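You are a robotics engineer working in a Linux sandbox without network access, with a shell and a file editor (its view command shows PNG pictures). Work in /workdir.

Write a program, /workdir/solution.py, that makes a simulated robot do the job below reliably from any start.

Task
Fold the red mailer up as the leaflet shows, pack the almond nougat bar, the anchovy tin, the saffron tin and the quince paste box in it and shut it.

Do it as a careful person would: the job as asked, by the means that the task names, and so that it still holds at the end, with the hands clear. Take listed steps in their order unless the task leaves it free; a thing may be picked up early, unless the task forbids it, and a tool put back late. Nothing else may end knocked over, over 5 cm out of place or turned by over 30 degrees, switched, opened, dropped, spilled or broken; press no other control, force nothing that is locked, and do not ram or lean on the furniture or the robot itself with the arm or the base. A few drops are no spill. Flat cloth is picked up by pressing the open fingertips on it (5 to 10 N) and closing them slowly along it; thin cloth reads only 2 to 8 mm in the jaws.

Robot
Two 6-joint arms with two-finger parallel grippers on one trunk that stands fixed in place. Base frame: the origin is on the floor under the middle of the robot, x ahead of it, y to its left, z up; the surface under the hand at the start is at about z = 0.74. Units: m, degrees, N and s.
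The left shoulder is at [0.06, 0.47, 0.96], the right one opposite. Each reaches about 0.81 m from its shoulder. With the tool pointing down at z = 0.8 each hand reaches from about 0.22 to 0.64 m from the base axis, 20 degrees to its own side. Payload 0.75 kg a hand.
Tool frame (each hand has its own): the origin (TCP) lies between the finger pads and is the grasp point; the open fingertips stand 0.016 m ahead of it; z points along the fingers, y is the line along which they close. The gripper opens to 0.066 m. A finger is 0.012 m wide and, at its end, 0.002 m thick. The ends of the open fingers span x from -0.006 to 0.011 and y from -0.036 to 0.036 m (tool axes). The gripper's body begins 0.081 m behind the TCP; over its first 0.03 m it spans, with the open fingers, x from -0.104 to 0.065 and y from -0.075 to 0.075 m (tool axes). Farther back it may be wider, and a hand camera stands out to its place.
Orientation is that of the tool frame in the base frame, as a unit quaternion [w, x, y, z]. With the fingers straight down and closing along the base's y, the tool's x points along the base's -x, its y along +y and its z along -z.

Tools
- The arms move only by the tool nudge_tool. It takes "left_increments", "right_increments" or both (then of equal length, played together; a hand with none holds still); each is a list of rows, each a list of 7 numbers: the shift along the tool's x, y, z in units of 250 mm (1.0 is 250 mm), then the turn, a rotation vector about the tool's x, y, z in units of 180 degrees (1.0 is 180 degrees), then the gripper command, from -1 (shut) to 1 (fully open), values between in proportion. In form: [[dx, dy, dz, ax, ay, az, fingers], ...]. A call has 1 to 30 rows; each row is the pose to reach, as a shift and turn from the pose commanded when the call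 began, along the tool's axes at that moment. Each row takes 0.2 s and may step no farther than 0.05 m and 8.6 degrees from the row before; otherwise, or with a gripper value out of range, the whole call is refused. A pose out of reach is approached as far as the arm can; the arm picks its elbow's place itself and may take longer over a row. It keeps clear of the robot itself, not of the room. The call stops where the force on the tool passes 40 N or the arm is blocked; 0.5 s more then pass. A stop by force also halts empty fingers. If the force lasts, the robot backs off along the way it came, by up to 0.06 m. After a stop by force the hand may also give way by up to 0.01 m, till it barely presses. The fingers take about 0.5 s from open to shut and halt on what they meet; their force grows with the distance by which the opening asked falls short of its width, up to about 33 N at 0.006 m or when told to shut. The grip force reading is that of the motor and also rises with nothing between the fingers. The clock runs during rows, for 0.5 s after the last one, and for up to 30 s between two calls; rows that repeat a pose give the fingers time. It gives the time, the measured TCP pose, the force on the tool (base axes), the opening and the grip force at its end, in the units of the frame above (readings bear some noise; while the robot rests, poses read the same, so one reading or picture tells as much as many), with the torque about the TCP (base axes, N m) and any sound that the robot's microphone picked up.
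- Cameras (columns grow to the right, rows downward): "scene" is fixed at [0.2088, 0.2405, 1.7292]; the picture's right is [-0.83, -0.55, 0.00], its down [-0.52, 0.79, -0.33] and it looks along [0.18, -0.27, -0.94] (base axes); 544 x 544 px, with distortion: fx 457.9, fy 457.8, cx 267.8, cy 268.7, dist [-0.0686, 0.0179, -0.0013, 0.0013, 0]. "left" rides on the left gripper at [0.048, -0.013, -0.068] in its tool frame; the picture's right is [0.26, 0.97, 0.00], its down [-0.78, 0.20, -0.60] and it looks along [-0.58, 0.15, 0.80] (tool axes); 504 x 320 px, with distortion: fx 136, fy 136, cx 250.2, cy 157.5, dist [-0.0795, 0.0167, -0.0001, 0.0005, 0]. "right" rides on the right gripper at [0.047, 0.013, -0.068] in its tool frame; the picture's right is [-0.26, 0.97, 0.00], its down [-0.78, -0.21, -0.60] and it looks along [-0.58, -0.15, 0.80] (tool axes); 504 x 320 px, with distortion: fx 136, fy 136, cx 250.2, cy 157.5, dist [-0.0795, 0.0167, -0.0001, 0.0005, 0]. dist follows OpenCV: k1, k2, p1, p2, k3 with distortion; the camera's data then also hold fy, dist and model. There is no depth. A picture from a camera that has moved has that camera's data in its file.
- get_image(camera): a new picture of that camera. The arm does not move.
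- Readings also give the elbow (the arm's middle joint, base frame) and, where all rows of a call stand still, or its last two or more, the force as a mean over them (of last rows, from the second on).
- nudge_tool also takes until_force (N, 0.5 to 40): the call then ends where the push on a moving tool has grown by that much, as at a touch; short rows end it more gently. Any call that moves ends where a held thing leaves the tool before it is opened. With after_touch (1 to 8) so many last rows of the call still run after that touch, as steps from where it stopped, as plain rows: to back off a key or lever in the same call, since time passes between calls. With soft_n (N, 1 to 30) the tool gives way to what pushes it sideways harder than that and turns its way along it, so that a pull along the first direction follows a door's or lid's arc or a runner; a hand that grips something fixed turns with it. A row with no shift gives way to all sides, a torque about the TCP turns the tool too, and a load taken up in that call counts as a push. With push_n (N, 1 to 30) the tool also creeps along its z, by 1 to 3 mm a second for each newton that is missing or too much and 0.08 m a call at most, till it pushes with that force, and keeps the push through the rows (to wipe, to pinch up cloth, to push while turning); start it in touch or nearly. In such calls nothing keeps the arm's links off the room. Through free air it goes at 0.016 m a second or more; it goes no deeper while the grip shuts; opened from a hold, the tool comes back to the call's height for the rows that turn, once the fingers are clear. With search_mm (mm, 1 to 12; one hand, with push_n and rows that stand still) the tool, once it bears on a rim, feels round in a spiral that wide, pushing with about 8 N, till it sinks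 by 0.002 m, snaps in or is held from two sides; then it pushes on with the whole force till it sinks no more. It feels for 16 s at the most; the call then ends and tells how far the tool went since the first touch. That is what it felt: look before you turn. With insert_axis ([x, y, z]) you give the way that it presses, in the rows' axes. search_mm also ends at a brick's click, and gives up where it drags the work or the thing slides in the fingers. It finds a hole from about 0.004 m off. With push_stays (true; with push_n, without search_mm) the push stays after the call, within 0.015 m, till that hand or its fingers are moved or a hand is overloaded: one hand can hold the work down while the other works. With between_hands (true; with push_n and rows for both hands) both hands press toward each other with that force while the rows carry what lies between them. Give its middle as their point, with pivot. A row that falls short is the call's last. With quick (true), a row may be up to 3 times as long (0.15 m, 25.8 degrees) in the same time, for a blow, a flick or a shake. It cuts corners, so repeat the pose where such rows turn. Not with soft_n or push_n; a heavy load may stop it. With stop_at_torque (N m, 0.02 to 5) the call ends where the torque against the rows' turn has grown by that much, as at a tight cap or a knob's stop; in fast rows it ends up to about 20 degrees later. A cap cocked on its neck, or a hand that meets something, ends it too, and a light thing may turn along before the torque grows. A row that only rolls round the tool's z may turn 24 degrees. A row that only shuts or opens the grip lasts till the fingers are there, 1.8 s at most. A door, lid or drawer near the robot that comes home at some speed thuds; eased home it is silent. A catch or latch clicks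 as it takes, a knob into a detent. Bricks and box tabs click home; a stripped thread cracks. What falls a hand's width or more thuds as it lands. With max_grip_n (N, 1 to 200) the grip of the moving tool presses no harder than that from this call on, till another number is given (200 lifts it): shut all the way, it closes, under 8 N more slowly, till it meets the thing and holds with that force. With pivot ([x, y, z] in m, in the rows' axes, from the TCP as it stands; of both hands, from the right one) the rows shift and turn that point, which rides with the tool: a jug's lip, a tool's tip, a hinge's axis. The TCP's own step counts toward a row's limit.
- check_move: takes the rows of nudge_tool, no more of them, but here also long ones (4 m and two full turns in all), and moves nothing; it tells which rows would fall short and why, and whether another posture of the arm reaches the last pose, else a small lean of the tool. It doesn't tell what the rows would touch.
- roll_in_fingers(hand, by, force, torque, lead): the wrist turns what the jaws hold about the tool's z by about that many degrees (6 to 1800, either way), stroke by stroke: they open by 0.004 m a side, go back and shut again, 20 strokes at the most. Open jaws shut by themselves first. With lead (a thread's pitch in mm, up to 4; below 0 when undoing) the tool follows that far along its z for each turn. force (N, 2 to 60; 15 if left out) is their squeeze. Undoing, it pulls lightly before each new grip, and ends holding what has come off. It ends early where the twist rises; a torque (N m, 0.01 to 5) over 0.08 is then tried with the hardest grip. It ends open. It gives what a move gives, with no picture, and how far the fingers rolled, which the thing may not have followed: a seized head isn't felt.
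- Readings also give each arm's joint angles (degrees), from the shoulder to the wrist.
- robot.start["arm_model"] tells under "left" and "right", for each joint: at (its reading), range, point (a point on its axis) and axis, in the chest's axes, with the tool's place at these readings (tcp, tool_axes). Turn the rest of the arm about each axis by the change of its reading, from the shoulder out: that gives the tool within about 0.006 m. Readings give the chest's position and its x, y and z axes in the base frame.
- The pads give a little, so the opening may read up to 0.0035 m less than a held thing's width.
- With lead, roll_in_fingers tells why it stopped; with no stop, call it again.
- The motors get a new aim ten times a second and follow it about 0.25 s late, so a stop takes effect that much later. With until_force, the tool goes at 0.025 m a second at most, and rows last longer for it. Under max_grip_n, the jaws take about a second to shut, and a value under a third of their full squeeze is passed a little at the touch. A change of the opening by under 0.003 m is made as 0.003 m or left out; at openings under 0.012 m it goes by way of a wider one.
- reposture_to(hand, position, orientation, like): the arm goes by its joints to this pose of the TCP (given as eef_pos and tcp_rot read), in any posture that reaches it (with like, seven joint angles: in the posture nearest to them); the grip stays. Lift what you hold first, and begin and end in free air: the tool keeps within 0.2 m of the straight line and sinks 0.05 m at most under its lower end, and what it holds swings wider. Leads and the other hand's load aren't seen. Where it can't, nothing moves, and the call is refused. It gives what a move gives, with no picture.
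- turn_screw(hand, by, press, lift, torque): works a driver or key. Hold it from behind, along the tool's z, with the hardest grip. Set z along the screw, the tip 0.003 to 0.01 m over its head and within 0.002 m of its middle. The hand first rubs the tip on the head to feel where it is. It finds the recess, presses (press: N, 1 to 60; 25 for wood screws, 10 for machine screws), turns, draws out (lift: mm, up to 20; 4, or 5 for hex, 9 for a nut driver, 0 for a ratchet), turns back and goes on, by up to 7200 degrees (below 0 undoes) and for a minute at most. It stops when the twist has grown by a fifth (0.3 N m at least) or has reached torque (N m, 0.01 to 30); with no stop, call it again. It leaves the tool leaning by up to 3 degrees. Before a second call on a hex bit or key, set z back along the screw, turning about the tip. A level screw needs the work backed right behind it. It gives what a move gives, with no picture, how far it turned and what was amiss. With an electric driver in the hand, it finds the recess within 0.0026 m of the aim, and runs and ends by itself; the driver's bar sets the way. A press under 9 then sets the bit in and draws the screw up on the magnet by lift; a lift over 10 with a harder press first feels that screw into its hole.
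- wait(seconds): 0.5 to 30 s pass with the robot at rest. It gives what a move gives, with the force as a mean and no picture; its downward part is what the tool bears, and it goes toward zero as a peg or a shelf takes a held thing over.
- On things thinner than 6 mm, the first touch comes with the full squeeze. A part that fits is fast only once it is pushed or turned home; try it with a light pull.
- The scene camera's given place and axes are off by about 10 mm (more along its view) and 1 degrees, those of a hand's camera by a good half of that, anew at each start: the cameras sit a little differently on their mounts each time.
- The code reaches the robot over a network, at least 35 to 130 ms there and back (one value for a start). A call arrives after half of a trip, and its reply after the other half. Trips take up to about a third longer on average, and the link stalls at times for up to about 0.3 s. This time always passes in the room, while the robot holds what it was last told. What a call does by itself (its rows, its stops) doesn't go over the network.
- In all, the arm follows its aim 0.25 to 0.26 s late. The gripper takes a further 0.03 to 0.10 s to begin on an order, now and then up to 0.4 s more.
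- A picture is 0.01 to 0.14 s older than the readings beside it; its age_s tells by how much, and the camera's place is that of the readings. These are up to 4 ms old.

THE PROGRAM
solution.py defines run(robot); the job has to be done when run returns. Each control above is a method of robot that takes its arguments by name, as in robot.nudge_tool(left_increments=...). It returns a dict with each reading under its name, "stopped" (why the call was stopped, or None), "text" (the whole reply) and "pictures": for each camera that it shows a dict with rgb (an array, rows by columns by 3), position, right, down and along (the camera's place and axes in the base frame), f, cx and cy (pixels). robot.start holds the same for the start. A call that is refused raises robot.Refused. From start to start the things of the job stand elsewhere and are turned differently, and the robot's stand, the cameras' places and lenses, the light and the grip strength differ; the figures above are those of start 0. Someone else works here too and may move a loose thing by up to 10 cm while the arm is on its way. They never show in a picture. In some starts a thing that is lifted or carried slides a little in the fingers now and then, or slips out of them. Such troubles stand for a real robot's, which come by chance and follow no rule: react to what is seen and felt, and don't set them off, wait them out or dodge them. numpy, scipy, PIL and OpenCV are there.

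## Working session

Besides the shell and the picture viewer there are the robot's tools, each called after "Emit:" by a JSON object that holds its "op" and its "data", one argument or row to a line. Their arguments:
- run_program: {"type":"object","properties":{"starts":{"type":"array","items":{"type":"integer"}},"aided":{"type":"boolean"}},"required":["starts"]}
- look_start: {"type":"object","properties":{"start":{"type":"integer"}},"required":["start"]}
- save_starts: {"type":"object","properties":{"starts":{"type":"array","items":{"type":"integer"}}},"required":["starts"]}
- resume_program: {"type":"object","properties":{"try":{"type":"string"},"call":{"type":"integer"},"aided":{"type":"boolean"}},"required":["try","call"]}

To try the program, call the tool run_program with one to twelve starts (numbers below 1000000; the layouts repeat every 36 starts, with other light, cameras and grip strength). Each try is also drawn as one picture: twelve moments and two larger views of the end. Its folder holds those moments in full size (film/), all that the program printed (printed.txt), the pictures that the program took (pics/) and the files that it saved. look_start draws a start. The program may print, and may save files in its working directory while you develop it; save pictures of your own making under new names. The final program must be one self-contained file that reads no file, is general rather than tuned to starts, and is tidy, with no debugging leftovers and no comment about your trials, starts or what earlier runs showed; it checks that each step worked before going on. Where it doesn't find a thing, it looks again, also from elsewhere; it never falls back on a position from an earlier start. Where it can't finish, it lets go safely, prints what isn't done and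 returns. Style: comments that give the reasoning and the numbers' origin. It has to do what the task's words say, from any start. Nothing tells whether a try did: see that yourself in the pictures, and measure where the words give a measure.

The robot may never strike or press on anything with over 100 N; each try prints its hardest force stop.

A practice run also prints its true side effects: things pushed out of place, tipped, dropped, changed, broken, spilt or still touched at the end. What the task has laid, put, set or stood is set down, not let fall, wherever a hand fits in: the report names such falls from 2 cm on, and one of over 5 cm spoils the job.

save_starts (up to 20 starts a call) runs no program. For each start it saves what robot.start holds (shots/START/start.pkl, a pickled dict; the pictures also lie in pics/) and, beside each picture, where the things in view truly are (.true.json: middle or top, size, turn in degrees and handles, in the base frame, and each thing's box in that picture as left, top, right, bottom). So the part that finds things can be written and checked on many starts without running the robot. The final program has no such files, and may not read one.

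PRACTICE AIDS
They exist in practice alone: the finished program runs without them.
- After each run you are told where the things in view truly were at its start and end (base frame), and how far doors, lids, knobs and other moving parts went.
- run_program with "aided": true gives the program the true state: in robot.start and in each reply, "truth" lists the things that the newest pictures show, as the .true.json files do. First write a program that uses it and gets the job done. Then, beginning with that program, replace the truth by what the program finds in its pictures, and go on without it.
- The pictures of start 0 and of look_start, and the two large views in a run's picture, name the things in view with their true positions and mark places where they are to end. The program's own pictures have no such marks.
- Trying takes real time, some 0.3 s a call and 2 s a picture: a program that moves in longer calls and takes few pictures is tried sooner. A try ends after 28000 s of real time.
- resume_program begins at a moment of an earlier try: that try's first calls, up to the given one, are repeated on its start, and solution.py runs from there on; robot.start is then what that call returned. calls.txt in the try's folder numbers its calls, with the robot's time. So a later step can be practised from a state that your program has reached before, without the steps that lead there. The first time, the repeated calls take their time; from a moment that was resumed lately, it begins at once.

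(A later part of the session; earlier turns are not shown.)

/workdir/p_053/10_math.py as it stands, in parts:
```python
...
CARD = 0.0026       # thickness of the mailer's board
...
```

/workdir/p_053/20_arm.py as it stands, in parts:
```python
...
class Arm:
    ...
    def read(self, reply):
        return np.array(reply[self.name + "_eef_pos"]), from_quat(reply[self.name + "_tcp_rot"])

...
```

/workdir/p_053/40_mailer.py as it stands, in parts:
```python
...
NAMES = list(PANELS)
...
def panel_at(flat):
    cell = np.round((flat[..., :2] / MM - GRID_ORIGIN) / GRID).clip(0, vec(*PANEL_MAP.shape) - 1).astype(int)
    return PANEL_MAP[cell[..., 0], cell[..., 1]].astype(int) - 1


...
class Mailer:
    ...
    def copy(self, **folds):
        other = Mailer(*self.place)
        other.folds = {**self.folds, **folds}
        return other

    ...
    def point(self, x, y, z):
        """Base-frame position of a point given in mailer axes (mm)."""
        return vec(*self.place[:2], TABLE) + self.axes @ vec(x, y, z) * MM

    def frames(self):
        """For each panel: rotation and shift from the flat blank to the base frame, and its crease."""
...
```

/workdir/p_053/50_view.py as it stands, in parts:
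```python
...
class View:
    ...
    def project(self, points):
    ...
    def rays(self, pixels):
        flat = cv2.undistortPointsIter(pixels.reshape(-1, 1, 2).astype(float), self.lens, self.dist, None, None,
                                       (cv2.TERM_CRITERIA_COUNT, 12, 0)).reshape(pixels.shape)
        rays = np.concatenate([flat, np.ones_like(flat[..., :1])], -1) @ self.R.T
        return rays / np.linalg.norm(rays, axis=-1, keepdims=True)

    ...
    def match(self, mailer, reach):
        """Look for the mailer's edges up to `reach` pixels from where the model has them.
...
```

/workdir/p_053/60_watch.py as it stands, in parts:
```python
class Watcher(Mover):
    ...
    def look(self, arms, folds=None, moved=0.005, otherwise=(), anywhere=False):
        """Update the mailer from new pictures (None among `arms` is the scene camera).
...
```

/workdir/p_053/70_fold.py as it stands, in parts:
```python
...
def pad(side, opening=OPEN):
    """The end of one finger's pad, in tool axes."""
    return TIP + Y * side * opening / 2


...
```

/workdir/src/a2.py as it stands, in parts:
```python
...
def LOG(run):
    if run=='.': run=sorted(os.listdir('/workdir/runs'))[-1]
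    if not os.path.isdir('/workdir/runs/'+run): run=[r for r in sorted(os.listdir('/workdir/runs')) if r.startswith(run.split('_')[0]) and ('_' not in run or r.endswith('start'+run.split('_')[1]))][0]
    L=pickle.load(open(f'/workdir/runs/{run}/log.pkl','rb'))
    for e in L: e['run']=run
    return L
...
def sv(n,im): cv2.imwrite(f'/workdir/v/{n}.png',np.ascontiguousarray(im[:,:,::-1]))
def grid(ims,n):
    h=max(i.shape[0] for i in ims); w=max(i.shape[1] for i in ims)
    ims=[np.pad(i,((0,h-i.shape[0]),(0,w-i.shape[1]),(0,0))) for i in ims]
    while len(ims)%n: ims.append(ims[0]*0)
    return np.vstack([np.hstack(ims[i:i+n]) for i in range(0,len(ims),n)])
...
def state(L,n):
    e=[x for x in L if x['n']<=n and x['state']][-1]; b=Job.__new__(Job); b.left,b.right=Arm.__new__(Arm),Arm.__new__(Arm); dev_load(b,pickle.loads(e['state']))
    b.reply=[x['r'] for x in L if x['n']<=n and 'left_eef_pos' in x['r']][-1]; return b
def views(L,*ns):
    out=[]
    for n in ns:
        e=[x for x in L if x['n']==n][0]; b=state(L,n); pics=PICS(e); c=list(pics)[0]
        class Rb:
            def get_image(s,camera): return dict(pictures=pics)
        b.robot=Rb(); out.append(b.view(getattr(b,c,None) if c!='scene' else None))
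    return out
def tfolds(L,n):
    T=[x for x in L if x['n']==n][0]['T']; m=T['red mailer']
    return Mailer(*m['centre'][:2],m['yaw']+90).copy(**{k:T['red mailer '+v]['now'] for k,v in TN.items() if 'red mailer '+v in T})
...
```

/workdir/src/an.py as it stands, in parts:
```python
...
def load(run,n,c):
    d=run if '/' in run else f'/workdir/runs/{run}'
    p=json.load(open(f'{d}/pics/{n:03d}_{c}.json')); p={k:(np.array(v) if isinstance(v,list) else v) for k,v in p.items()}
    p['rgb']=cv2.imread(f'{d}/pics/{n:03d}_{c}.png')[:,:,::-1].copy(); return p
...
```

```bash
cd /workdir && cat src/a45.py; cat src/dev.py src/dev3.py exp/all.py exp/stepwise.py mk.py; cat tr.sh pv.py; ls runs | tail -20; df -h . | tail -1
```

```text
exec(open('/workdir/src/a2.py').read())
def calls(run,a,z,pt=TIP,arm='left'):
    L=LOG(run)
    for e in L:
        if a<=e['n']<=z and 'left_eef_pos' in e['r'] and e['kind']!='get_image':
            b=state(L,e['n']); A=getattr(b,arm); w=e['r'][arm+'_grip_width']
            p,R=b.where(A); o=b.mailer.point(0,0,0); ax=b.mailer.axes
            f=lambda q:(ax.T@(p+R@q-o)/MM).round(1)
            print(e['n'],e['kind'][:5],'w %.1f'%(w*1e3),'gf %.0f'%e['r'][arm+'_gripper_force'],'+',f(pad(1,w)),'-',f(pad(-1,w)),'z',(ax.T@R[:,2]).round(2),'F',(ax.T@np.array(e['r'][arm+'_wrist_force'])).round(),e['r'].get('heard',''),(e['r'].get('stopped') or '')[:40])
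def tr(run,a,z,keys):
    L=LOG(run); last=None
    for e in L:
        if a<=e['n']<=z:
            T=e['T']; row=[round(T['red mailer '+TN[k]]['now'],1) if 'red mailer '+TN[k] in T else None for k in keys]
            m=T['red mailer']; row+=[round(m['centre'][0],3),round(m['centre'][1],3),round((m['yaw']+90+270)%360-270),m['tilt']]
            if row!=last: print(e['n'],e['kind'][:5],e['kw'].get('camera',''),' '.join(f'{short(k)} {v}' for k,v in zip(keys+['x','y','yaw','tilt'],row)))
            last=row
LS=['left outer','left rim','left inner','back','front','left back ear','left front ear']
RS=[k.replace('left','right') for k in LS]
def walls(T):
    m=T['red mailer']; ax=about(Z,m['yaw']+90); out=[]
    for w,k in WALLS.items():
        vals=[]
        for sd in('left','right'):
            a=ax.T@np.array(T[f'red mailer {sd} {w} ear']['axis']); a*=np.sign(a[2]) or 1
            vals.append(round(np.degrees(np.arctan2(a[2],a[0]*k))))
        out.append(vals)
    return out
import pickle, time, os, sys, traceback
np.set_printoptions(precision=4, suppress=True, linewidth=160)
DEVOUT=[None]
def say(*a):
    if DEVOUT[0] is None: DEVOUT[0]=open('dev.txt','w')
    print(*a,file=DEVOUT[0],flush=True)
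class Spy:
    """logs every call; keeps the newest truth"""
    def __init__(s,robot):
        s.r=robot; s.start=robot.start; s.Refused=robot.Refused; s.log=[]; s.T={}; s.n=0; s.owner=None; s.seen={}; s.f=open('pics.bin','wb'); s.t=0
        s.note(robot.start,'start',{})
    def note(s,r,kind,kw):
        for t in r.get('truth') or []: s.T[t['name']]=t; s.seen[t['name']]=s.n
        s.t=r.get('time',s.t); at=None
        if r.get('pictures') and kind in('start','get_image'):
            at=s.f.tell(); pickle.dump({c:{**p,'rgb':cv2.imencode('.png',p['rgb'])[1]} for c,p in r['pictures'].items()},s.f); s.f.flush()
        s.log.append(dict(n=s.n,kind=kind,kw={k:v for k,v in kw.items() if 'incr' not in k},r={k:v for k,v in r.items() if k not in('pictures','truth')},T=dict(s.T),at=at,state=None))
    def snap(s,key='state'):
        if s.owner is not None:
            try: s.log[-1][key]=pickle.dumps(s.owner.dev_state())
            except Exception as e: say('snap',e)
    def __getattr__(s,k):
        f=getattr(s.r,k)
        def g(**kw):
            (k=='get_image') and s.snap(); r=f(**kw); s.n+=1; s.note(r,k,kw)
            if r.get('stopped'): say('  STOP',s.n,r['stopped'][:90])
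            elif 'out of reach' in r.get('text',''): say('  REACH',s.n,[(a,b) for a,b in r.items() if 'reach' in a])
            odd={a:b for a,b in r.items() if not a.startswith(('left','right','chest')) and a not in('stopped','text','time','truth','pictures') and a not in s.start and not a.startswith('stop')}
            if odd and k!='get_image': say('  NOTE',s.n,str(odd)[:120])
            return r
        return g
def dev_state(b):
    st={k:v for k,v in b.__dict__.items() if k not in('robot','reply','left','right','mailer','views','things')}
    st['dev_reply']={k:v for k,v in b.reply.items() if k not in('pictures','truth')}
    return dict(st=st,left=b.left.__dict__,right=b.right.__dict__,mailer=b.mailer.__dict__ if b.mailer else None,things={k:v.__dict__ for k,v in b.things.items()})
def dev_load(b,d):
    b.__dict__.update(d['st']); b.left.__dict__.update(d['left']); b.right.__dict__.update(d['right']); b.things={}
    if d['mailer']: b.mailer=Mailer(0,0,0); b.mailer.__dict__.update(d['mailer'])
    for k,v in d.get('things',{}).items(): b.things[k]=Thing.__new__(Thing); b.things[k].__dict__.update(v)
TN={'front':'front wall','back':'back wall','lid':'lid','tuck':'tuck flap'}
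for sd in('left','right'):
    for k,v in(('front ear','front ear'),('back ear','back ear'),('wing','lid wing'),('outer','outer wall'),('rim','wall top'),('inner','inner wall')): TN[f'{sd} {k}']=f'{sd} {v}'
short=lambda n:''.join(w[0] for w in n.split()).upper() if ' ' in n else n
def truth(b,tag='',since=None):
    spy=b.robot; m=spy.T.get('red mailer'); since=spy.n-3 if since is None else since; out=[]; last=spy.__dict__.setdefault('last',{})
    for k,n in TN.items():
        t=spy.T.get('red mailer '+n); e=b.mailer.folds[k]
        if t and spy.seen['red mailer '+n]>=since and (abs(t['now']-last.get(k,0))>1.5 or abs(e-t['now'])>6):
            out.append(f"{short(k)} {t['now']:.0f}/{e:.0f}"); last[k]=t['now']
    if m:
        d=b.mailer.place-vec(*m['centre'][:2],m['yaw']+90)
        say(f"  #{spy.n} {tag} box {m['centre'][0]:.3f} {m['centre'][1]:.3f} {(m['yaw']+90+270)%360-270:.0f}{' TILT %d'%m['tilt'] if m['tilt'] else ''} err {d[0]*1e3:.0f} {d[1]*1e3:.0f} {(d[2]+90)%180-90:.0f} ag {b.agreement:.2f}",', '.join(out))
def tip(b,arm,pt,tag=''):
    m=b.mailer; p,R=b.where(arm); p2,R2=arm.pose(arm.aim); o=m.point(0,0,0)
    say(f'  #{b.robot.n} {tag} at',(m.axes.T@(p+R@pt-o)/MM).round(1),'aim',(m.axes.T@(p2+R2@pt-o)/MM).round(1),'F',np.round(b.reply[arm.name+'_wrist_force']))
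def peek(b,*cams):
    n=b.robot.n
    for c in cams: b.robot.get_image(camera=c)
    truth(b,'peek',n+1)
def ang(b,n): return b.robot.T['red mailer '+TN[n]]['now']
def _snapping(f):
    def g(b,*a,**k):
        b.robot.snap(); return f(b,*a,**k)
    return g
Mover.go=_snapping(Mover.go); Mover.travel=_snapping(Mover.travel)
SPY=[None]; DEPTH=[0]
def _traced(cls,name,top):
    f=getattr(cls,name)
    def g(b,*a,**k):
        top_=top and DEPTH[0]==0
        if top_: b.robot.snap('step')
        say(f"{'#' if top_ else ' >'}{b.robot.n} {name}",*[x.__name__ if callable(x) else x.round(3).tolist() if isinstance(x,np.ndarray) else x for x in a if isinstance(x,(str,np.ndarray)) or callable(x)],f't={b.robot.t:.0f}' if top_ else '')
        DEPTH[0]+=1
        try: return f(b,*a,**k)
        except Exception as e:
            if DEPTH[0]==1: say('  FAILED',b.robot.n,repr(e)[:150],[f'{x.name}:{x.lineno}' for x in traceback.extract_tb(sys.exc_info()[2]) if x.name!='g'])
            raise
        finally: DEPTH[0]-=1
    g.__name__=name; setattr(cls,name,g)
for _n in('raise_wall','fold_in','lock_side','fold_tuck_flap','pack_in','close_up','recover','settle_in','look_over_table','finish'): _traced(Job,_n,True)
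for _n in('drag','lift_ear','fold_wall','lift_flap','raise_flap','roll_flap','slide','put_back'): _traced(Job,_n,False)
def _look(f):
    def g(b,*a,**k):
        n=b.robot.n
        try: return f(b,*a,**k)
        finally: truth(b,sys._getframe(1).f_code.co_name,n+1)
    return g
Job.look=_look(Job.look)
def _search(f):
    def g(name,*a,**k):
        r=f(name,*a,**k); t=SPY[0].T.get('black treats tray' if name=='tray' else name)
        say(f"  #{SPY[0].n} {name.split()[0]} {r.score:.2f} at {r.foot[0]:.3f} {r.foot[1]:.3f} {r.yaw:.0f}",'err',*((r.foot[:2]-t['centre'][:2])*1e3).round().astype(int) if t else '',f"{(r.yaw-t['yaw']-90*(name=='tray')+90)%180-90:.0f} z {t['foot_top_z']} tilt {t['tilt']}" if t else '')
        return r
    return g
search_plane=_search(search_plane)
def _errs(f):
    def g(b,seen):
        r=f(b,seen); b.dev_misfit=(len(seen),round(r,2)); return r
    return g
Job.fit_errors=_errs(Job.fit_errors)
def whole(b):
    try:
        if not RESUME:
            b.settle_in(); say('  calibrated',getattr(b,'dev_misfit',None)); truth(b); b.look_over_table('tray')
        undone=b.work()
    except (Failed,b.robot.Refused) as why: undone=[f'everything, because {why}']
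    b.finish(); print('Not done:',undone[:1]) if undone else print('done'); say('RESULT',undone[:1],'t',b.robot.t)
def run(robot):
    global RESUME
    RESUME=min(RESUME,key=lambda r:sum(np.abs(np.subtract(r[2].get(t['name'],0),t['centre'])).sum() for t in robot.start.get('truth',[]) if 'centre' in t)) if RESUME and robot.start.get('time',9)>1 else []
    spy=SPY[0]=Spy(robot); t0=time.time(); b=Job.__new__(Job) if RESUME else Job(spy); spy.owner=b; Job.dev_state=dev_state
    if RESUME:
        b.robot,b.reply,b.left,b.right=spy,spy.start,Arm.__new__(Arm),Arm.__new__(Arm)
        L=pickle.load(open(f'/workdir/runs/{RESUME[0]}/log.pkl','rb')); e=[x for x in L if x['n']==int(RESUME[1])][0]
        dev_load(b,pickle.loads(e.get('step') or e['state'])); spy.n=e['n']; spy.T={**e['T'],**spy.T}; spy.seen={k:0 for k in spy.T}; spy.log[0]['n']=spy.n
        if 'left_eef_pos' not in b.reply: b.reply=b.dev_reply
    try: main(b)
    except SystemExit: pass
    except Exception: print("FAIL",[(f.name,f.lineno) for f in traceback.extract_tb(sys.exc_info()[2]) if f.name!="g"][1:],repr(sys.exc_info()[1])[:200])
    finally:
        spy.snap(); pickle.dump(spy.log,open('log.pkl','wb')); say('real',round(time.time()-t0),'cpu',round(time.process_time()))
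COUNT={}
def _limited(name):
    f=getattr(Job,name)
    def g(b,*a):
        k=(name,*a); COUNT[k]=COUNT.get(k,0)+1
        if COUNT[k]>(5 if name=='pack_in' else 3) or b.robot.t>1300: say('RESULT limit',k,'t',b.robot.t); raise SystemExit
        return f(b,*a)
    setattr(Job,name,g)
for _n in('raise_wall','fold_in','lock_side','fold_tuck_flap','pack_in','close_up'): _limited(_n)
main=whole
STEP=[None]
_go=Mover.go
def go2(b,paths,**k):
    if not STEP[0] or len(paths)>1: return _go(b,paths,**k)
    (arm,path),=paths.items()
    for i,w in enumerate(path):
        _go(b,{arm:[w]},**{**k,'hold':k.get('hold',1) if i==len(path)-1 else 0})
        T=b.robot.T; w=b.reply[arm.name+'_grip_width']; m=T['red mailer']
        say(f"   {b.robot.n} w {w*1e3:.0f} +",b.felt(arm,pad(1,w)).round(),'-',b.felt(arm,pad(-1,w)).round(),*[f"{short(n)} {ang(b,n):.0f}" for n in STEP[0] if 'red mailer '+TN[n] in T],m['centre'][:2],m['yaw']+90,m['tilt'] or '',b.reply.get('heard',''))
Mover.go=go2
def stepwise(keys,f,*a):
    STEP[0]=keys
    try: return f(*a)
    finally: STEP[0]=None
LS=['left outer','left rim','left inner','back','front','left back ear','left front ear']
RS=[k.replace('left','right') for k in LS]
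#!/usr/bin/env python3
"""mk.py exp/x.py [RUN CALL]...: dev solution = p/*.py + dev hooks + experiment;  mk.py final: p/*.py only"""
import sys,glob,pickle
src=''.join(open(f).read() for f in sorted(glob.glob('/workdir/p/*.py')))
def key(r,n):
    e=[x for x in pickle.load(open(f'/workdir/runs/{r}/log.pkl','rb')) if x['n']==int(n)][0]
    assert e.get('step') or e['state'],'no state'
    return r,n,{k:list(t['centre']) for k,t in e['T'].items() if 'centre' in t}
if sys.argv[1]!='final':
    src+='\n'+open('/workdir/src/dev.py').read()+'\nRESUME=%r\n'%([key(r,n) for r,n in zip(sys.argv[2::2],sys.argv[3::2])],)+open('/workdir/src/dev3.py').read()+open(sys.argv[1]).read()
compile(src,'solution.py','exec'); open('/workdir/solution.py','w').write(src); print('built',sys.argv[1:])
#!/bin/bash
# tr.sh RUN START [FROM [TO]]: compact trace
f=$(ls -d /workdir/runs/$1*start$2)/dev.txt
grep -v "NOTE.*stops so far': '[^']*'}$" $f | grep -v "NOTE.*stopped in row\|^snap\|left the tool" | sed 's/the force on the tool passed its limit//; s/(the reading.*//; s/; the commanded pose.*//; s/stopped in //; s/ box / /; s/z \[0.744, 0.76[01]*\] tilt 0//' | awk -v a=${3:-0} -v b=${4:-99999} '{ if (match($0,/[#>][0-9]+/)) n=substr($0,RSTART+1,RLENGTH-1)+0; if (n>=a && n<=b) print }' | cut -c1-170
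#!/usr/bin/env python3
"""pv.py RUN[_START] [-o] calls... [RUN2_START calls...] -> v/a.png; -o overlays the model of the next state"""
exec(open('/workdir/src/a2.py').read())
ims=[]; ov='-o' in sys.argv; L=None
for i,a in enumerate(x for x in sys.argv[1:] if x!='-o'):
    if i==0 or '_' in a: L=LOG(a); tag=a; continue
    e=[x for x in L if x['n']==int(a)][0]
    for c,p in PICS(e).items():
        im=p['rgb'].copy(); v=View(p)
        if ov:
            v=views(L,e['n'])[0]; nxt=[x['n'] for x in L if x['n']>=e['n'] and x['state']]; k=e['n']
            while k+1<=L[-1]['n'] and [x for x in L if x['n']==k+1][0]['kind']=='get_image': k+=1
            im=overlay(v,state(L,k).mailer,1)
        if c=='scene':
            m=e['T'].get('red mailer'); u=v.project(np.array(m['centre'])+vec(0.03,0,.03)) if m else vec(272,272)
            x=int(np.clip(u[0]-126,0,544-252)); y=int(np.clip(u[1]-80,0,544-160)); im=cv2.resize(im[y:y+160,x:x+252],None,fx=2,fy=2,interpolation=cv2.INTER_CUBIC)
        cv2.putText(im,f"{tag} {e['n']} {c}",(4,16),0,0.55,(255,255,0),2); ims.append(im)
sv('a',grid(ims,3 if len(ims) not in(2,4) else 2) if len(ims)>1 else ims[0])
046_start90
046_start97
047_start82
048_start82
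049_start82
050_start82
051_start82
052_start82
053_start108
053_start110
053_start114
053_start115
053_start118
053_start120
053_start121
053_start123
053_start126
053_start133
053_start135
053_start139
/dev/vda        252G  4.5G   77G   6% /
```

```bash
cd /workdir && cat src/a2.py; for s in 118 123; do echo == $s; ./tr.sh 053 $s | grep -v "hold_down\|peel" | tail -32; done
```

```text
import glob,pickle,os,sys,time,json
exec(''.join(open(f).read() for f in sorted(glob.glob('/workdir/p/*.py'))))
np.set_printoptions(precision=2, suppress=True, linewidth=170)
def LOG(run):
    if run=='.': run=sorted(os.listdir('/workdir/runs'))[-1]
    if not os.path.isdir('/workdir/runs/'+run): run=[r for r in sorted(os.listdir('/workdir/runs')) if r.startswith(run.split('_')[0]) and ('_' not in run or r.endswith('start'+run.split('_')[1]))][0]
    L=pickle.load(open(f'/workdir/runs/{run}/log.pkl','rb'))
    for e in L: e['run']=run
    return L
def PICS(e):
    if 'pics' in e: return e['pics']
    if e['at'] is None: return {}
    f=open(f"/workdir/runs/{e['run']}/pics.bin",'rb'); f.seek(e['at'])
    return {c:{**p,'rgb':cv2.imdecode(p['rgb'],1)} for c,p in pickle.load(f).items()}
def sv(n,im): cv2.imwrite(f'/workdir/v/{n}.png',np.ascontiguousarray(im[:,:,::-1]))
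def grid(ims,n):
    h=max(i.shape[0] for i in ims); w=max(i.shape[1] for i in ims)
    ims=[np.pad(i,((0,h-i.shape[0]),(0,w-i.shape[1]),(0,0))) for i in ims]
    while len(ims)%n: ims.append(ims[0]*0)
    return np.vstack([np.hstack(ims[i:i+n]) for i in range(0,len(ims),n)])
def overlay(v,m,k=1.5,txt=''):
    im=cv2.resize(v.rgb,None,fx=k,fy=k,interpolation=cv2.INTER_CUBIC)
    o,f,off,P,g=v.match(m,2)
    for u,ok in zip(v.project(P),f&(abs(off)<1.5)): cv2.circle(im,tuple(((u+.5)*k-.5).round().astype(int)),1,(0,255,0) if ok else (0,0,255),-1)
    cv2.putText(im,txt,(4,16),0,.55,(255,255,0),2); return im
exec(open('/workdir/src/dev3.py').read().split('def _snapping')[0])
def state(L,n):
    e=[x for x in L if x['n']<=n and x['state']][-1]; b=Job.__new__(Job); b.left,b.right=Arm.__new__(Arm),Arm.__new__(Arm); dev_load(b,pickle.loads(e['state']))
    b.reply=[x['r'] for x in L if x['n']<=n and 'left_eef_pos' in x['r']][-1]; return b
def views(L,*ns):
    out=[]
    for n in ns:
        e=[x for x in L if x['n']==n][0]; b=state(L,n); pics=PICS(e); c=list(pics)[0]
        class Rb:
            def get_image(s,camera): return dict(pictures=pics)
        b.robot=Rb(); out.append(b.view(getattr(b,c,None) if c!='scene' else None))
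    return out
def tfolds(L,n):
    T=[x for x in L if x['n']==n][0]['T']; m=T['red mailer']
    return Mailer(*m['centre'][:2],m['yaw']+90).copy(**{k:T['red mailer '+v]['now'] for k,v in TN.items() if 'red mailer '+v in T})
def fs(m): return f'{m.place.round(3).tolist()} '+', '.join(f'{short(k)} {v:.0f}' for k,v in m.folds.items() if abs(v)>1.5)
exec(open('/workdir/src/col.py').read())
def TT(n):
    T={}
    for c in('scene','left','right'):
        for t in json.load(open(f'/workdir/shots/{n}/pics/000_{c}.true.json'))['things']: T[t['name']]=t
    return T
INAMES=['almond nougat bar','anchovy tin','quince paste box','saffron tin']
def rect(c,yaw,a,b): 
    R=about(Z,yaw)[:2,:2]; return np.array([vec(*c[:2])+R@(vec(i*a,j*b)/2) for i,j in((1,1),(-1,1),(-1,-1),(1,-1))])
def draw(v,things,txt):
    im=(v.rgb*(0.6+0.4*v.free[...,None])).astype(np.uint8)
    for t in things:
        for s in t.outline()[0]: cv2.polylines(im,[(v.project(s+Z*t.size[2])*16).round().astype(np.int32)],False,(0,255,0),1,shift=4)
    cv2.putText(im,txt,(4,16),0,.55,(255,255,0),2); return im
def DS(path='/tmp/D.pkl'):
    D=pickle.load(open(path,'rb'))
    def mk(c,d): o=c.__new__(c); o.__dict__.update(d); return o
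    for d in D: d['views']=[mk(View,v) for v in d['views']]; d['truth']=mk(Mailer,d['truth']); d['nominal']=mk(Mailer,d['nominal'])
    return D
== 118
#0 settle_in t=0
  calibrated (15, np.float64(0.36))
  #36  0.341 0.226 5 err -1 2 0 ag 0.00 
#36 look_over_table tray t=75
  #43 tray 0.85 at 0.468 -0.134 32 err -5 1 2 z [0.74, 0.753] tilt 0
  #43 almond 0.94 at 0.562 -0.079 120 err 4 7 0 
  #43 anchovy 0.80 at 0.496 -0.119 120 err 6 6 0 
  #43 quince 0.98 at 0.431 -0.206 32 err 7 5 2 
  #43 saffron 0.85 at 0.388 -0.134 32 err 5 5 2 
#43 raise_wall back t=86
 >49 lift_ear back 
  #61 lift_ear 0.342 0.225 5 err -1 4 0 ag 0.88 LBE 27/26
 >61 fold_wall back [0.42, 0.255, -17.0] 
  #79 survey 0.422 0.252 -16 err -1 4 0 ag 0.91 back 85/85, LBE 4/5
#79 raise_wall front t=186
 >85 lift_ear front 
  #98 lift_ear 0.421 0.252 -16 err -2 3 1 ag 0.86 LFE 28/27
 >98 fold_wall front [0.41, 0.255, -9.0] 
  #116 survey 0.421 0.256 -5 err -1 4 0 ag 0.82 front 87/89, back 82/82, LFE 4/2
#116 fold_in left back ear t=290
  #134 survey 0.420 0.256 -5 err -1 4 1 ag 0.81 RFE -10/-2
#134 fold_in left front ear t=330
  #146 survey 0.421 0.256 -5 err -1 4 0 ag 0.80 LFE 94/-1, RFE -10/-2
#146 fold_in left front ear t=357
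  #158 survey 0.422 0.256 -5 err -2 4 0 ag 0.79 LFE 96/-1, RFE -10/-2
#158 fold_in left front ear t=388
  #170 survey 0.422 0.256 -5 err -2 4 0 ag 0.77 LFE 97/-1, RFE -10/-2
RESULT limit ('fold_in', 'left front ear') t 419.0
real 2096 cpu 45
== 123
  #158 survey 0.420 0.181 -3 err 2 -2 -0 ag 0.88 LFE 94/90, RFE -12/1
#158 lock_side left t=382
 >158 lift_flap left 
  #171 lift_flap 0.419 0.181 -2 err 4 -1 -1 ag 0.70 LO 5/-0, LR 2/11, RFE -12/1
 >171 raise_flap left 
  #182 survey 0.419 0.181 -2 err 3 -5 -1 ag 0.73 LR 50/52, LI 2/1, RFE -12/1
 >182 roll_flap left 
  NOTE 188 {'heard': 'click, click'}
  #192 survey 0.418 0.180 -2 err 4 -5 -1 ag 0.62 LFE 90/95, LO 90/89, LR 80/80, RFE -12/1
#192 fold_in right back ear t=466
 >192 drag [0.415, 0.17, -12.503] [0.415, 0.17, -182.0] [0.415, 0.1, -182.0] 
  #199 drag 0.418 0.179 -2 err 2 -3 -2 ag 0.65 back 88/90, LI 99/100, RFE -12/1
  #208 survey 0.413 0.102 -181 err 2 -1 -1 ag 0.60 RFE -12/1
  #226 survey 0.414 0.103 -183 err 3 -3 -0 ag 0.67 back 91/90, RFE -12/1
#226 fold_in right front ear t=551
  #238 survey 0.410 0.101 -181 err 1 -5 -0 ag 0.69 
#238 lock_side right t=579
 >238 lift_flap right 
  #251 lift_flap 0.408 0.101 -180 err 3 -2 -1 ag 0.79 LBE 90/90, RR 14/13, RI 3/2
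 >251 raise_flap right 
  #262 survey 0.408 0.101 -180 err 2 -5 -1 ag 0.71 RR 46/56, RI 5/-1
 >262 roll_flap right 
  NOTE 272 {'heard': 'click, click'}
  #276 survey 0.408 0.101 -180 err 2 -5 -1 ag 0.71 RFE 90/91, RO 90/67, RR 80/68
#276 lock_side right t=673
 >276 roll_flap right 
  #295 survey 0.406 0.101 -180 err 2 -4 -0 ag 0.68 RO 90/68, RR 78/47
#295 lock_side right t=728
 >295 roll_flap right 
  #314 survey 0.405 0.101 -179 err 2 -4 -1 ag 0.66 RO 90/65, RR 79/44
RESULT limit ('lock_side', 'right') t 776.5
real 4237 cpu 58
```

```bash
cd /workdir && python3 pv.py 053_118 -o 145 146 157 158
```

```text
(no output)
```

View /workdir/v/a.png

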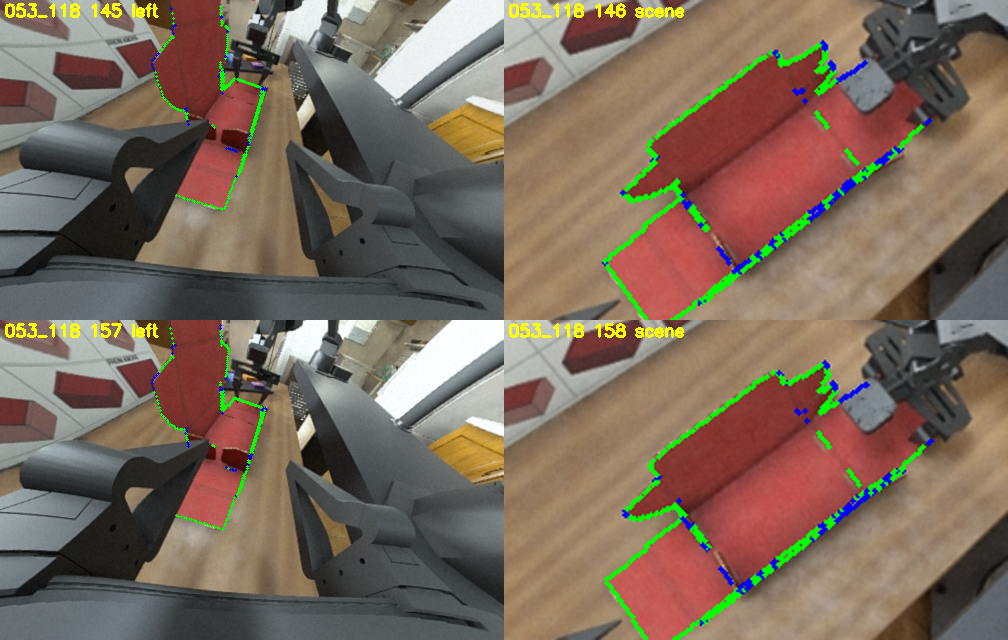

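```bash
cd /workdir && ./tr.sh 053 121 330 | grep -v "hold_down\|peel" | grep -v "almond\|anchovy\|quince\|saffron\|carry" | tail -32; python3 pv.py 053_123 -o 275 276 053_121 490 491
```

```text
#402 close_up t=888
  #423 survey 0.291 0.098 -1 err 2 -5 0 ag 0.66 back 91/90, lid 6/8, LR 94/80, LI 86/100
  #426 survey 0.291 0.098 -1 err 2 -4 0 ag 0.65 LR 94/80, LI 86/100
#426 close_up t=944
 >426 drag [0.35, 0.095, -5.0] 
  #429 drag 0.291 0.098 -1 err 2 -3 0 ag 0.49 LR 94/80, LI 86/100
  #437 survey 0.345 0.097 -5 err 2 -4 0 ag 0.74 lid -0/-1, tuck 65/82, LR 94/80, LI 86/100
  #457 survey 0.288 0.102 -3 err 1 -5 -1 ag 0.68 lid 6/8, tuck 82/81, LR 94/80, LI 86/100
  #460 survey 0.288 0.102 -3 err 1 -4 -1 ag 0.68 LR 94/80, LI 86/100
#460 close_up t=1019
 >460 drag [0.35, 0.095, -5.0] 
  #463 drag 0.288 0.102 -3 err 1 -3 -0 ag 0.46 LR 94/80, LI 86/100
  #471 survey 0.345 0.098 -4 err 2 -4 -0 ag 0.76 lid -1/-2, tuck 71/82, LR 94/80, LI 86/100
  #491 survey 0.334 0.099 -4 err 1 -4 0 ag 0.67 lid 91/53, tuck 89/100, LW 89/86, LR 94/80, LI 86/100
RESULT limit ('close_up',) t 1080.8
real 5825 cpu 113
```

View /workdir/v/a.png

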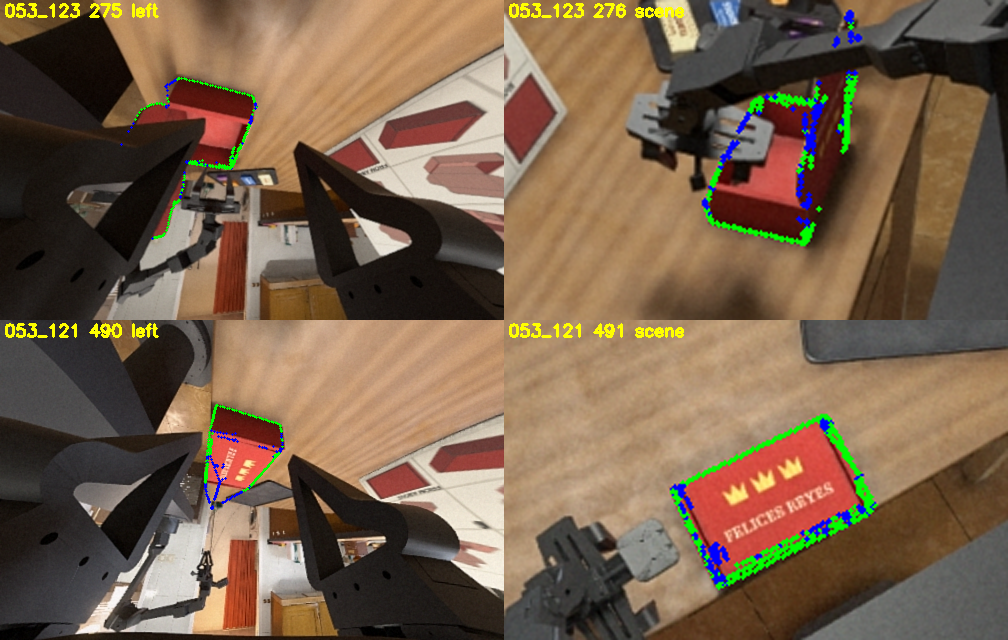

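```bash
cd /workdir && cat > src/a60.py <<'EOF'
# dataset of every look() in the given runs: views, prior model, truth
exec(open('/workdir/src/a2.py').read())
import re
out=[]
for run in sorted(os.listdir('/workdir/runs')):
    if not run.startswith(('045','046','053')) or not os.path.exists(f'/workdir/runs/{run}/log.pkl'): continue
    L=LOG(run); by={e['n']:e for e in L}; step=None; sub=None
    for line in open(f'/workdir/runs/{run}/dev.txt'):
        m=re.match(r'#(\d+) (.*) t=',line)
        if m: step=m[2]; sub=''
        m=re.match(r' >(\d+) (\w+)',line)
        if m: sub=m[2]
        m=re.match(r'  #(\d+) (\w+) box',line)
        if m:
            n=int(m[1]); ns=[n]
            if n not in by or by[n]['kind']!='get_image': continue
            if by[n]['kw']['camera']=='scene': ns=[n-1,n]
            if by[ns[0]]['kind']!='get_image': continue
            try:
                b=state(L,ns[0]-1); after=state(L,n).mailer
            except Exception as e: continue
            out.append(dict(run=run,ns=ns,who=m[2],step=step,sub=sub,prior=b.mailer.__dict__,after=after.__dict__,truth=tfolds(L,n).__dict__,fixed=set(b.fixed),cams=[by[k]['kw']['camera'] for k in ns]))
    print(run,len(out),flush=True)
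pickle.dump(out,open('/workdir/v/looks.pkl','wb'))
from collections import Counter
print(Counter((d['who'],d['step'].split()[0],d['sub']) for d in out if d['who']=='survey'))
EOF
python3 src/a60.py | tail -8
```

```text
053_start120 636
053_start121 683
053_start123 711
053_start126 730
053_start133 771
053_start135 817
053_start139 817
Counter({('survey', 'fold_in', ''): 82, ('survey', 'lock_side', 'roll_flap'): 67, ('survey', 'fold_in', 'drag'): 63, ('survey', 'raise_wall', 'fold_wall'): 56, ('survey', 'lock_side', 'raise_flap'): 35, ('survey', 'recover', ''): 32, ('survey', 'raise_wall', 'drag'): 10, ('survey', 'lock_side', 'curl_flap'): 10, ('survey', 'fold_tuck_flap', ''): 8, ('survey', 'lock_side', 'drag'): 7, ('survey', 'close_up', 'drag'): 7, ('survey', 'recover', 'put_back'): 6, ('survey', 'close_up', ''): 4, ('survey', 'pack_in', 'drag'): 2})
```

```bash
cd /workdir && cat > src/a61.py <<'EOF'
exec(open('/workdir/src/a2.py').read())
def mk(c,d): o=c.__new__(c); o.__dict__.update(copy.deepcopy(d)); return o
LOOKS=pickle.load(open('/workdir/v/looks.pkl','rb')); _L={}
def log(run):
    if run not in _L: _L.clear(); _L[run]=LOG(run)
    return _L[run]
def case(d):
    """views, prior, and the truth's folds at the fitted place"""
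    t=mk(Mailer,d['truth']); t.place=mk(Mailer,d['after']).place
    return views(log(d['run']),*d['ns']),mk(Mailer,d['prior']),t
EOF
cat > /tmp/t.py <<'EOF'
exec(open('/workdir/src/a61.py').read())
seen=set(); ims=[]
for d in LOOKS:
    if d['who']=='survey' and d['sub'] in('raise_flap',) and d['run'] not in seen:
        seen.add(d['run']); vs,pr,t=case(d); row=[]
        for v in vs:
            u=v.project(t.point(0,20,40)).round().astype(int); im=np.pad(v.rgb,((90,90),(90,90),(0,0)))[u[1]:u[1]+180,u[0]+10:u[0]+170].copy()
            row.append(im)
        im=np.hstack(row); cv2.putText(im,d['run'],(2,12),0,.4,(255,255,0),1); ims.append(im)
sv('a',grid(ims[:20],4))
EOF
python3 /tmp/t.py
```

```text
(no output)
```

View /workdir/v/a.png

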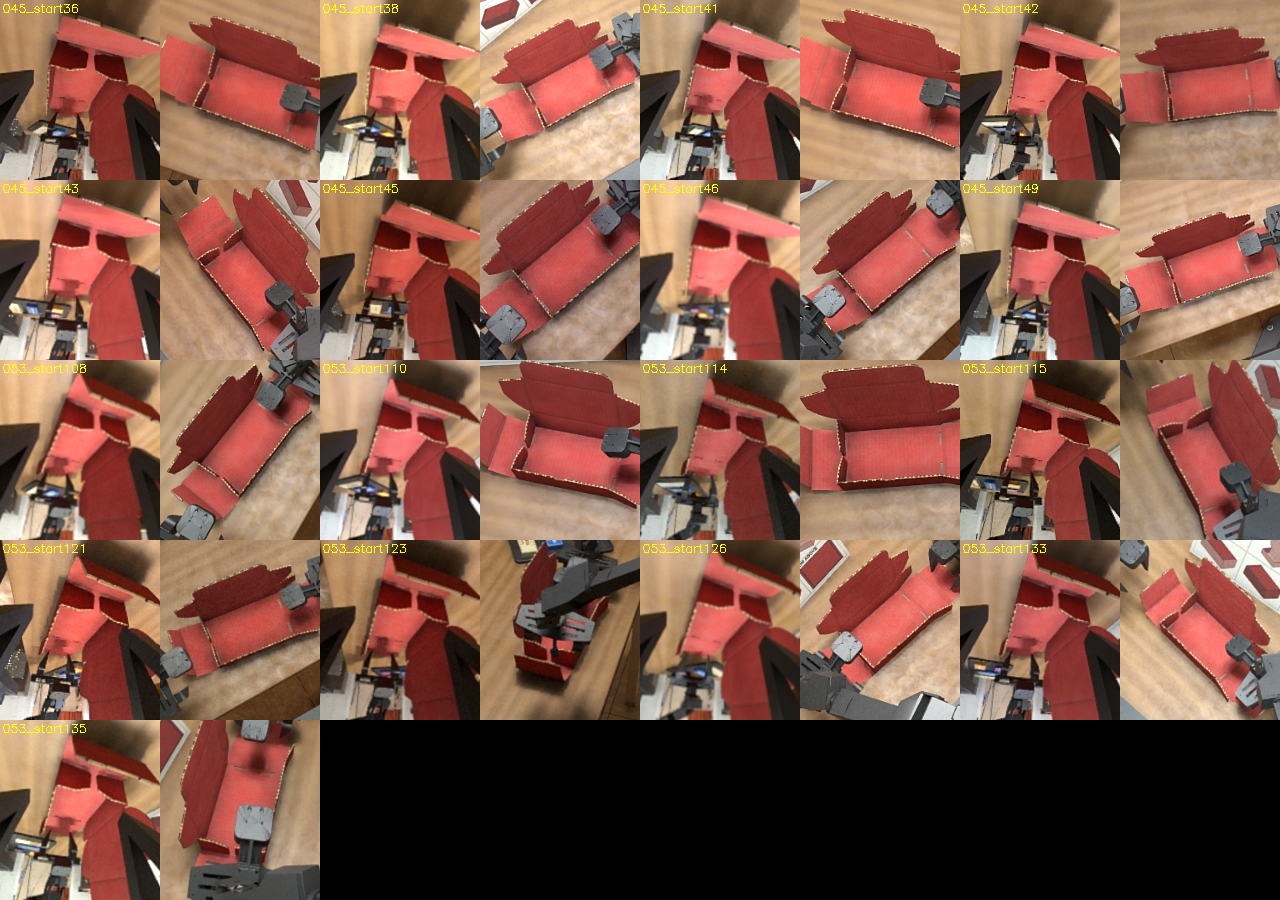

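```bash
cd /workdir && cat > /tmp/t.py <<'EOF'
exec(open('/workdir/src/a61.py').read())
def castid(m,eye,rays):
    ids=np.full(rays.shape[:-1],-1); nz=np.zeros(rays.shape); depth=np.full(rays.shape[:-1],np.inf)
    for i,(R,t) in enumerate(zip(*m.frames()[:2])):
        start,along=(eye-t)@R,rays@R
        far=(np.sign(start[2])*CARD/2-start[2])/along[...,2]
        hit=(panel_at(start+along*far[...,None])==i)&(far>0)&(far<depth)
        ids[hit]=i; depth[hit]=far[hit]; nz[hit]=R[:,2]*np.sign(start[2])
    return ids,nz
rows=[]
for d in LOOKS[::3]:
    if d['who']!='survey' or not d['run'].startswith('053'): continue
    vs,pr,t=case(d)
    for c,v in zip(d['cams'],vs):
        px=np.stack(np.meshgrid(np.arange(0,v.red.shape[1],2),np.arange(0,v.red.shape[0],2)),-1)
        ids,n=castid(t,v.eye,v.rays(px)); r=np.log(cv2.GaussianBlur(v.rgb[...,0].astype(np.float32),(0,0),.6)+6)[::2,::2]; red=v.red[::2,::2]>.6
        near=cv2.dilate((ids>=0).astype(np.uint8),np.ones((3,3)))>0
        hi=np.percentile(r[red],95)
        for i in range(len(NAMES)):
            m=(cv2.erode((ids==i).astype(np.uint8),np.ones((3,3)))>0)
            if (m&red).sum()>12: rows.append((c=='scene',n[m][0][2],np.median(r[m&red])-hi,(v.red[::2,::2][m]).mean(),v.dark[::2,::2][m].mean(),i,n[m][0]@-v.R[:,2],hi))
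rows=np.array(rows)
for sc in(0,1):
    for a,z in((-1,-.3),(-.3,-.1),(-.1,.1),(.1,.3),(.3,.5),(.5,.7),(.7,.9),(.9,1.1)):
        k=rows[(rows[:,0]==sc)&(rows[:,1]>=a)&(rows[:,1]<z)]
        if len(k): print(sc,a,z,len(k),np.percentile(k[:,2],[2,10,50,90,98]),'red',np.percentile(k[:,3],[10,50]),'dark',np.percentile(k[:,4],[50,90]))
    print(np.exp(np.percentile(rows[rows[:,0]==sc,7],[0,10,50,90,100])))
for i,nm in enumerate(NAMES):
    k=rows[(rows[:,5]==i)&(abs(rows[:,1])<.2)]
    if len(k): print(nm,len(k),np.percentile(k[:,2],[2,10,50,90,98]))
EOF
time python3 /tmp/t.py
```

```text
0 -1 -0.3 10 [-1.04 -1.03 -0.97 -0.94 -0.93] red [0.35 0.42] dark [0.57 0.68]
0 -0.3 -0.1 5 [-1.14 -1.13 -0.64 -0.51 -0.5 ] red [0.6  0.94] dark [0.   0.35]
0 -0.1 0.1 262 [-1.09 -0.88 -0.65 -0.38 -0.2 ] red [0.38 1.  ] dark [0.   0.42]
0 0.1 0.3 15 [-0.57 -0.49 -0.38 -0.29 -0.28] red [0.87 1.  ] dark [0.   0.05]
0 0.3 0.5 1 [-0.21 -0.21 -0.21 -0.21 -0.21] red [1. 1.] dark [0. 0.]
0 0.7 0.9 10 [-0.03 -0.02 -0.01  0.    0.  ] red [0.81 0.89] dark [0.07 0.17]
0 0.9 1.1 166 [-0.79 -0.23 -0.01  0.    0.05] red [0.61 0.89] dark [0.   0.11]
[167.15 205.91 240.17 260.86 260.97]
1 -0.3 -0.1 4 [-0.74 -0.73 -0.67 -0.63 -0.63] red [0.63 0.89] dark [0. 0.]
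1 -0.1 0.1 169 [-1.03 -0.94 -0.74 -0.49 -0.4 ] red [0.86 1.  ] dark [0. 0.]
1 0.1 0.3 17 [-0.62 -0.57 -0.42 -0.31 -0.28] red [1. 1.] dark [0. 0.]
1 0.3 0.5 1 [-0.28 -0.28 -0.28 -0.28 -0.28] red [0.38 0.38] dark [0. 0.]
1 0.5 0.7 2 [-0.22 -0.21 -0.16 -0.12 -0.11] red [0.91 0.95] dark [0. 0.]
1 0.7 0.9 10 [-0.1  -0.1  -0.07 -0.04 -0.03] red [0.97 0.98] dark [0. 0.]
1 0.9 1.1 176 [-0.9  -0.32 -0.04 -0.    0.02] red [0.53 0.98] dark [0.   0.11]
[175.12 207.76 232.07 259.69 260.82]
front 16 [-1.04 -1.02 -0.93 -0.78 -0.76]
back 72 [-0.98 -0.88 -0.64 -0.45 -0.4 ]
lid 76 [-1.04 -0.8  -0.55 -0.37 -0.19]
tuck 61 [-0.81 -0.73 -0.52 -0.28 -0.08]
left front ear 5 [-1.14 -1.06 -0.82 -0.77 -0.77]
left back ear 16 [-0.95 -0.89 -0.79 -0.48 -0.41]
left wing 65 [-1.13 -0.88 -0.6  -0.41 -0.34]
left outer 24 [-0.93 -0.89 -0.78 -0.66 -0.65]
left inner 28 [-1.03 -0.99 -0.8  -0.7  -0.65]
right front ear 8 [-0.88 -0.86 -0.74 -0.69 -0.67]
right back ear 12 [-0.85 -0.84 -0.74 -0.52 -0.46]
right wing 62 [-0.95 -0.8  -0.59 -0.36 -0.25]
right outer 7 [-0.91 -0.88 -0.75 -0.72 -0.72]
right inner 20 [-1.11 -0.92 -0.76 -0.7  -0.67]
real	0m12.733s
user	0m12.678s
sys	0m0.221s
```

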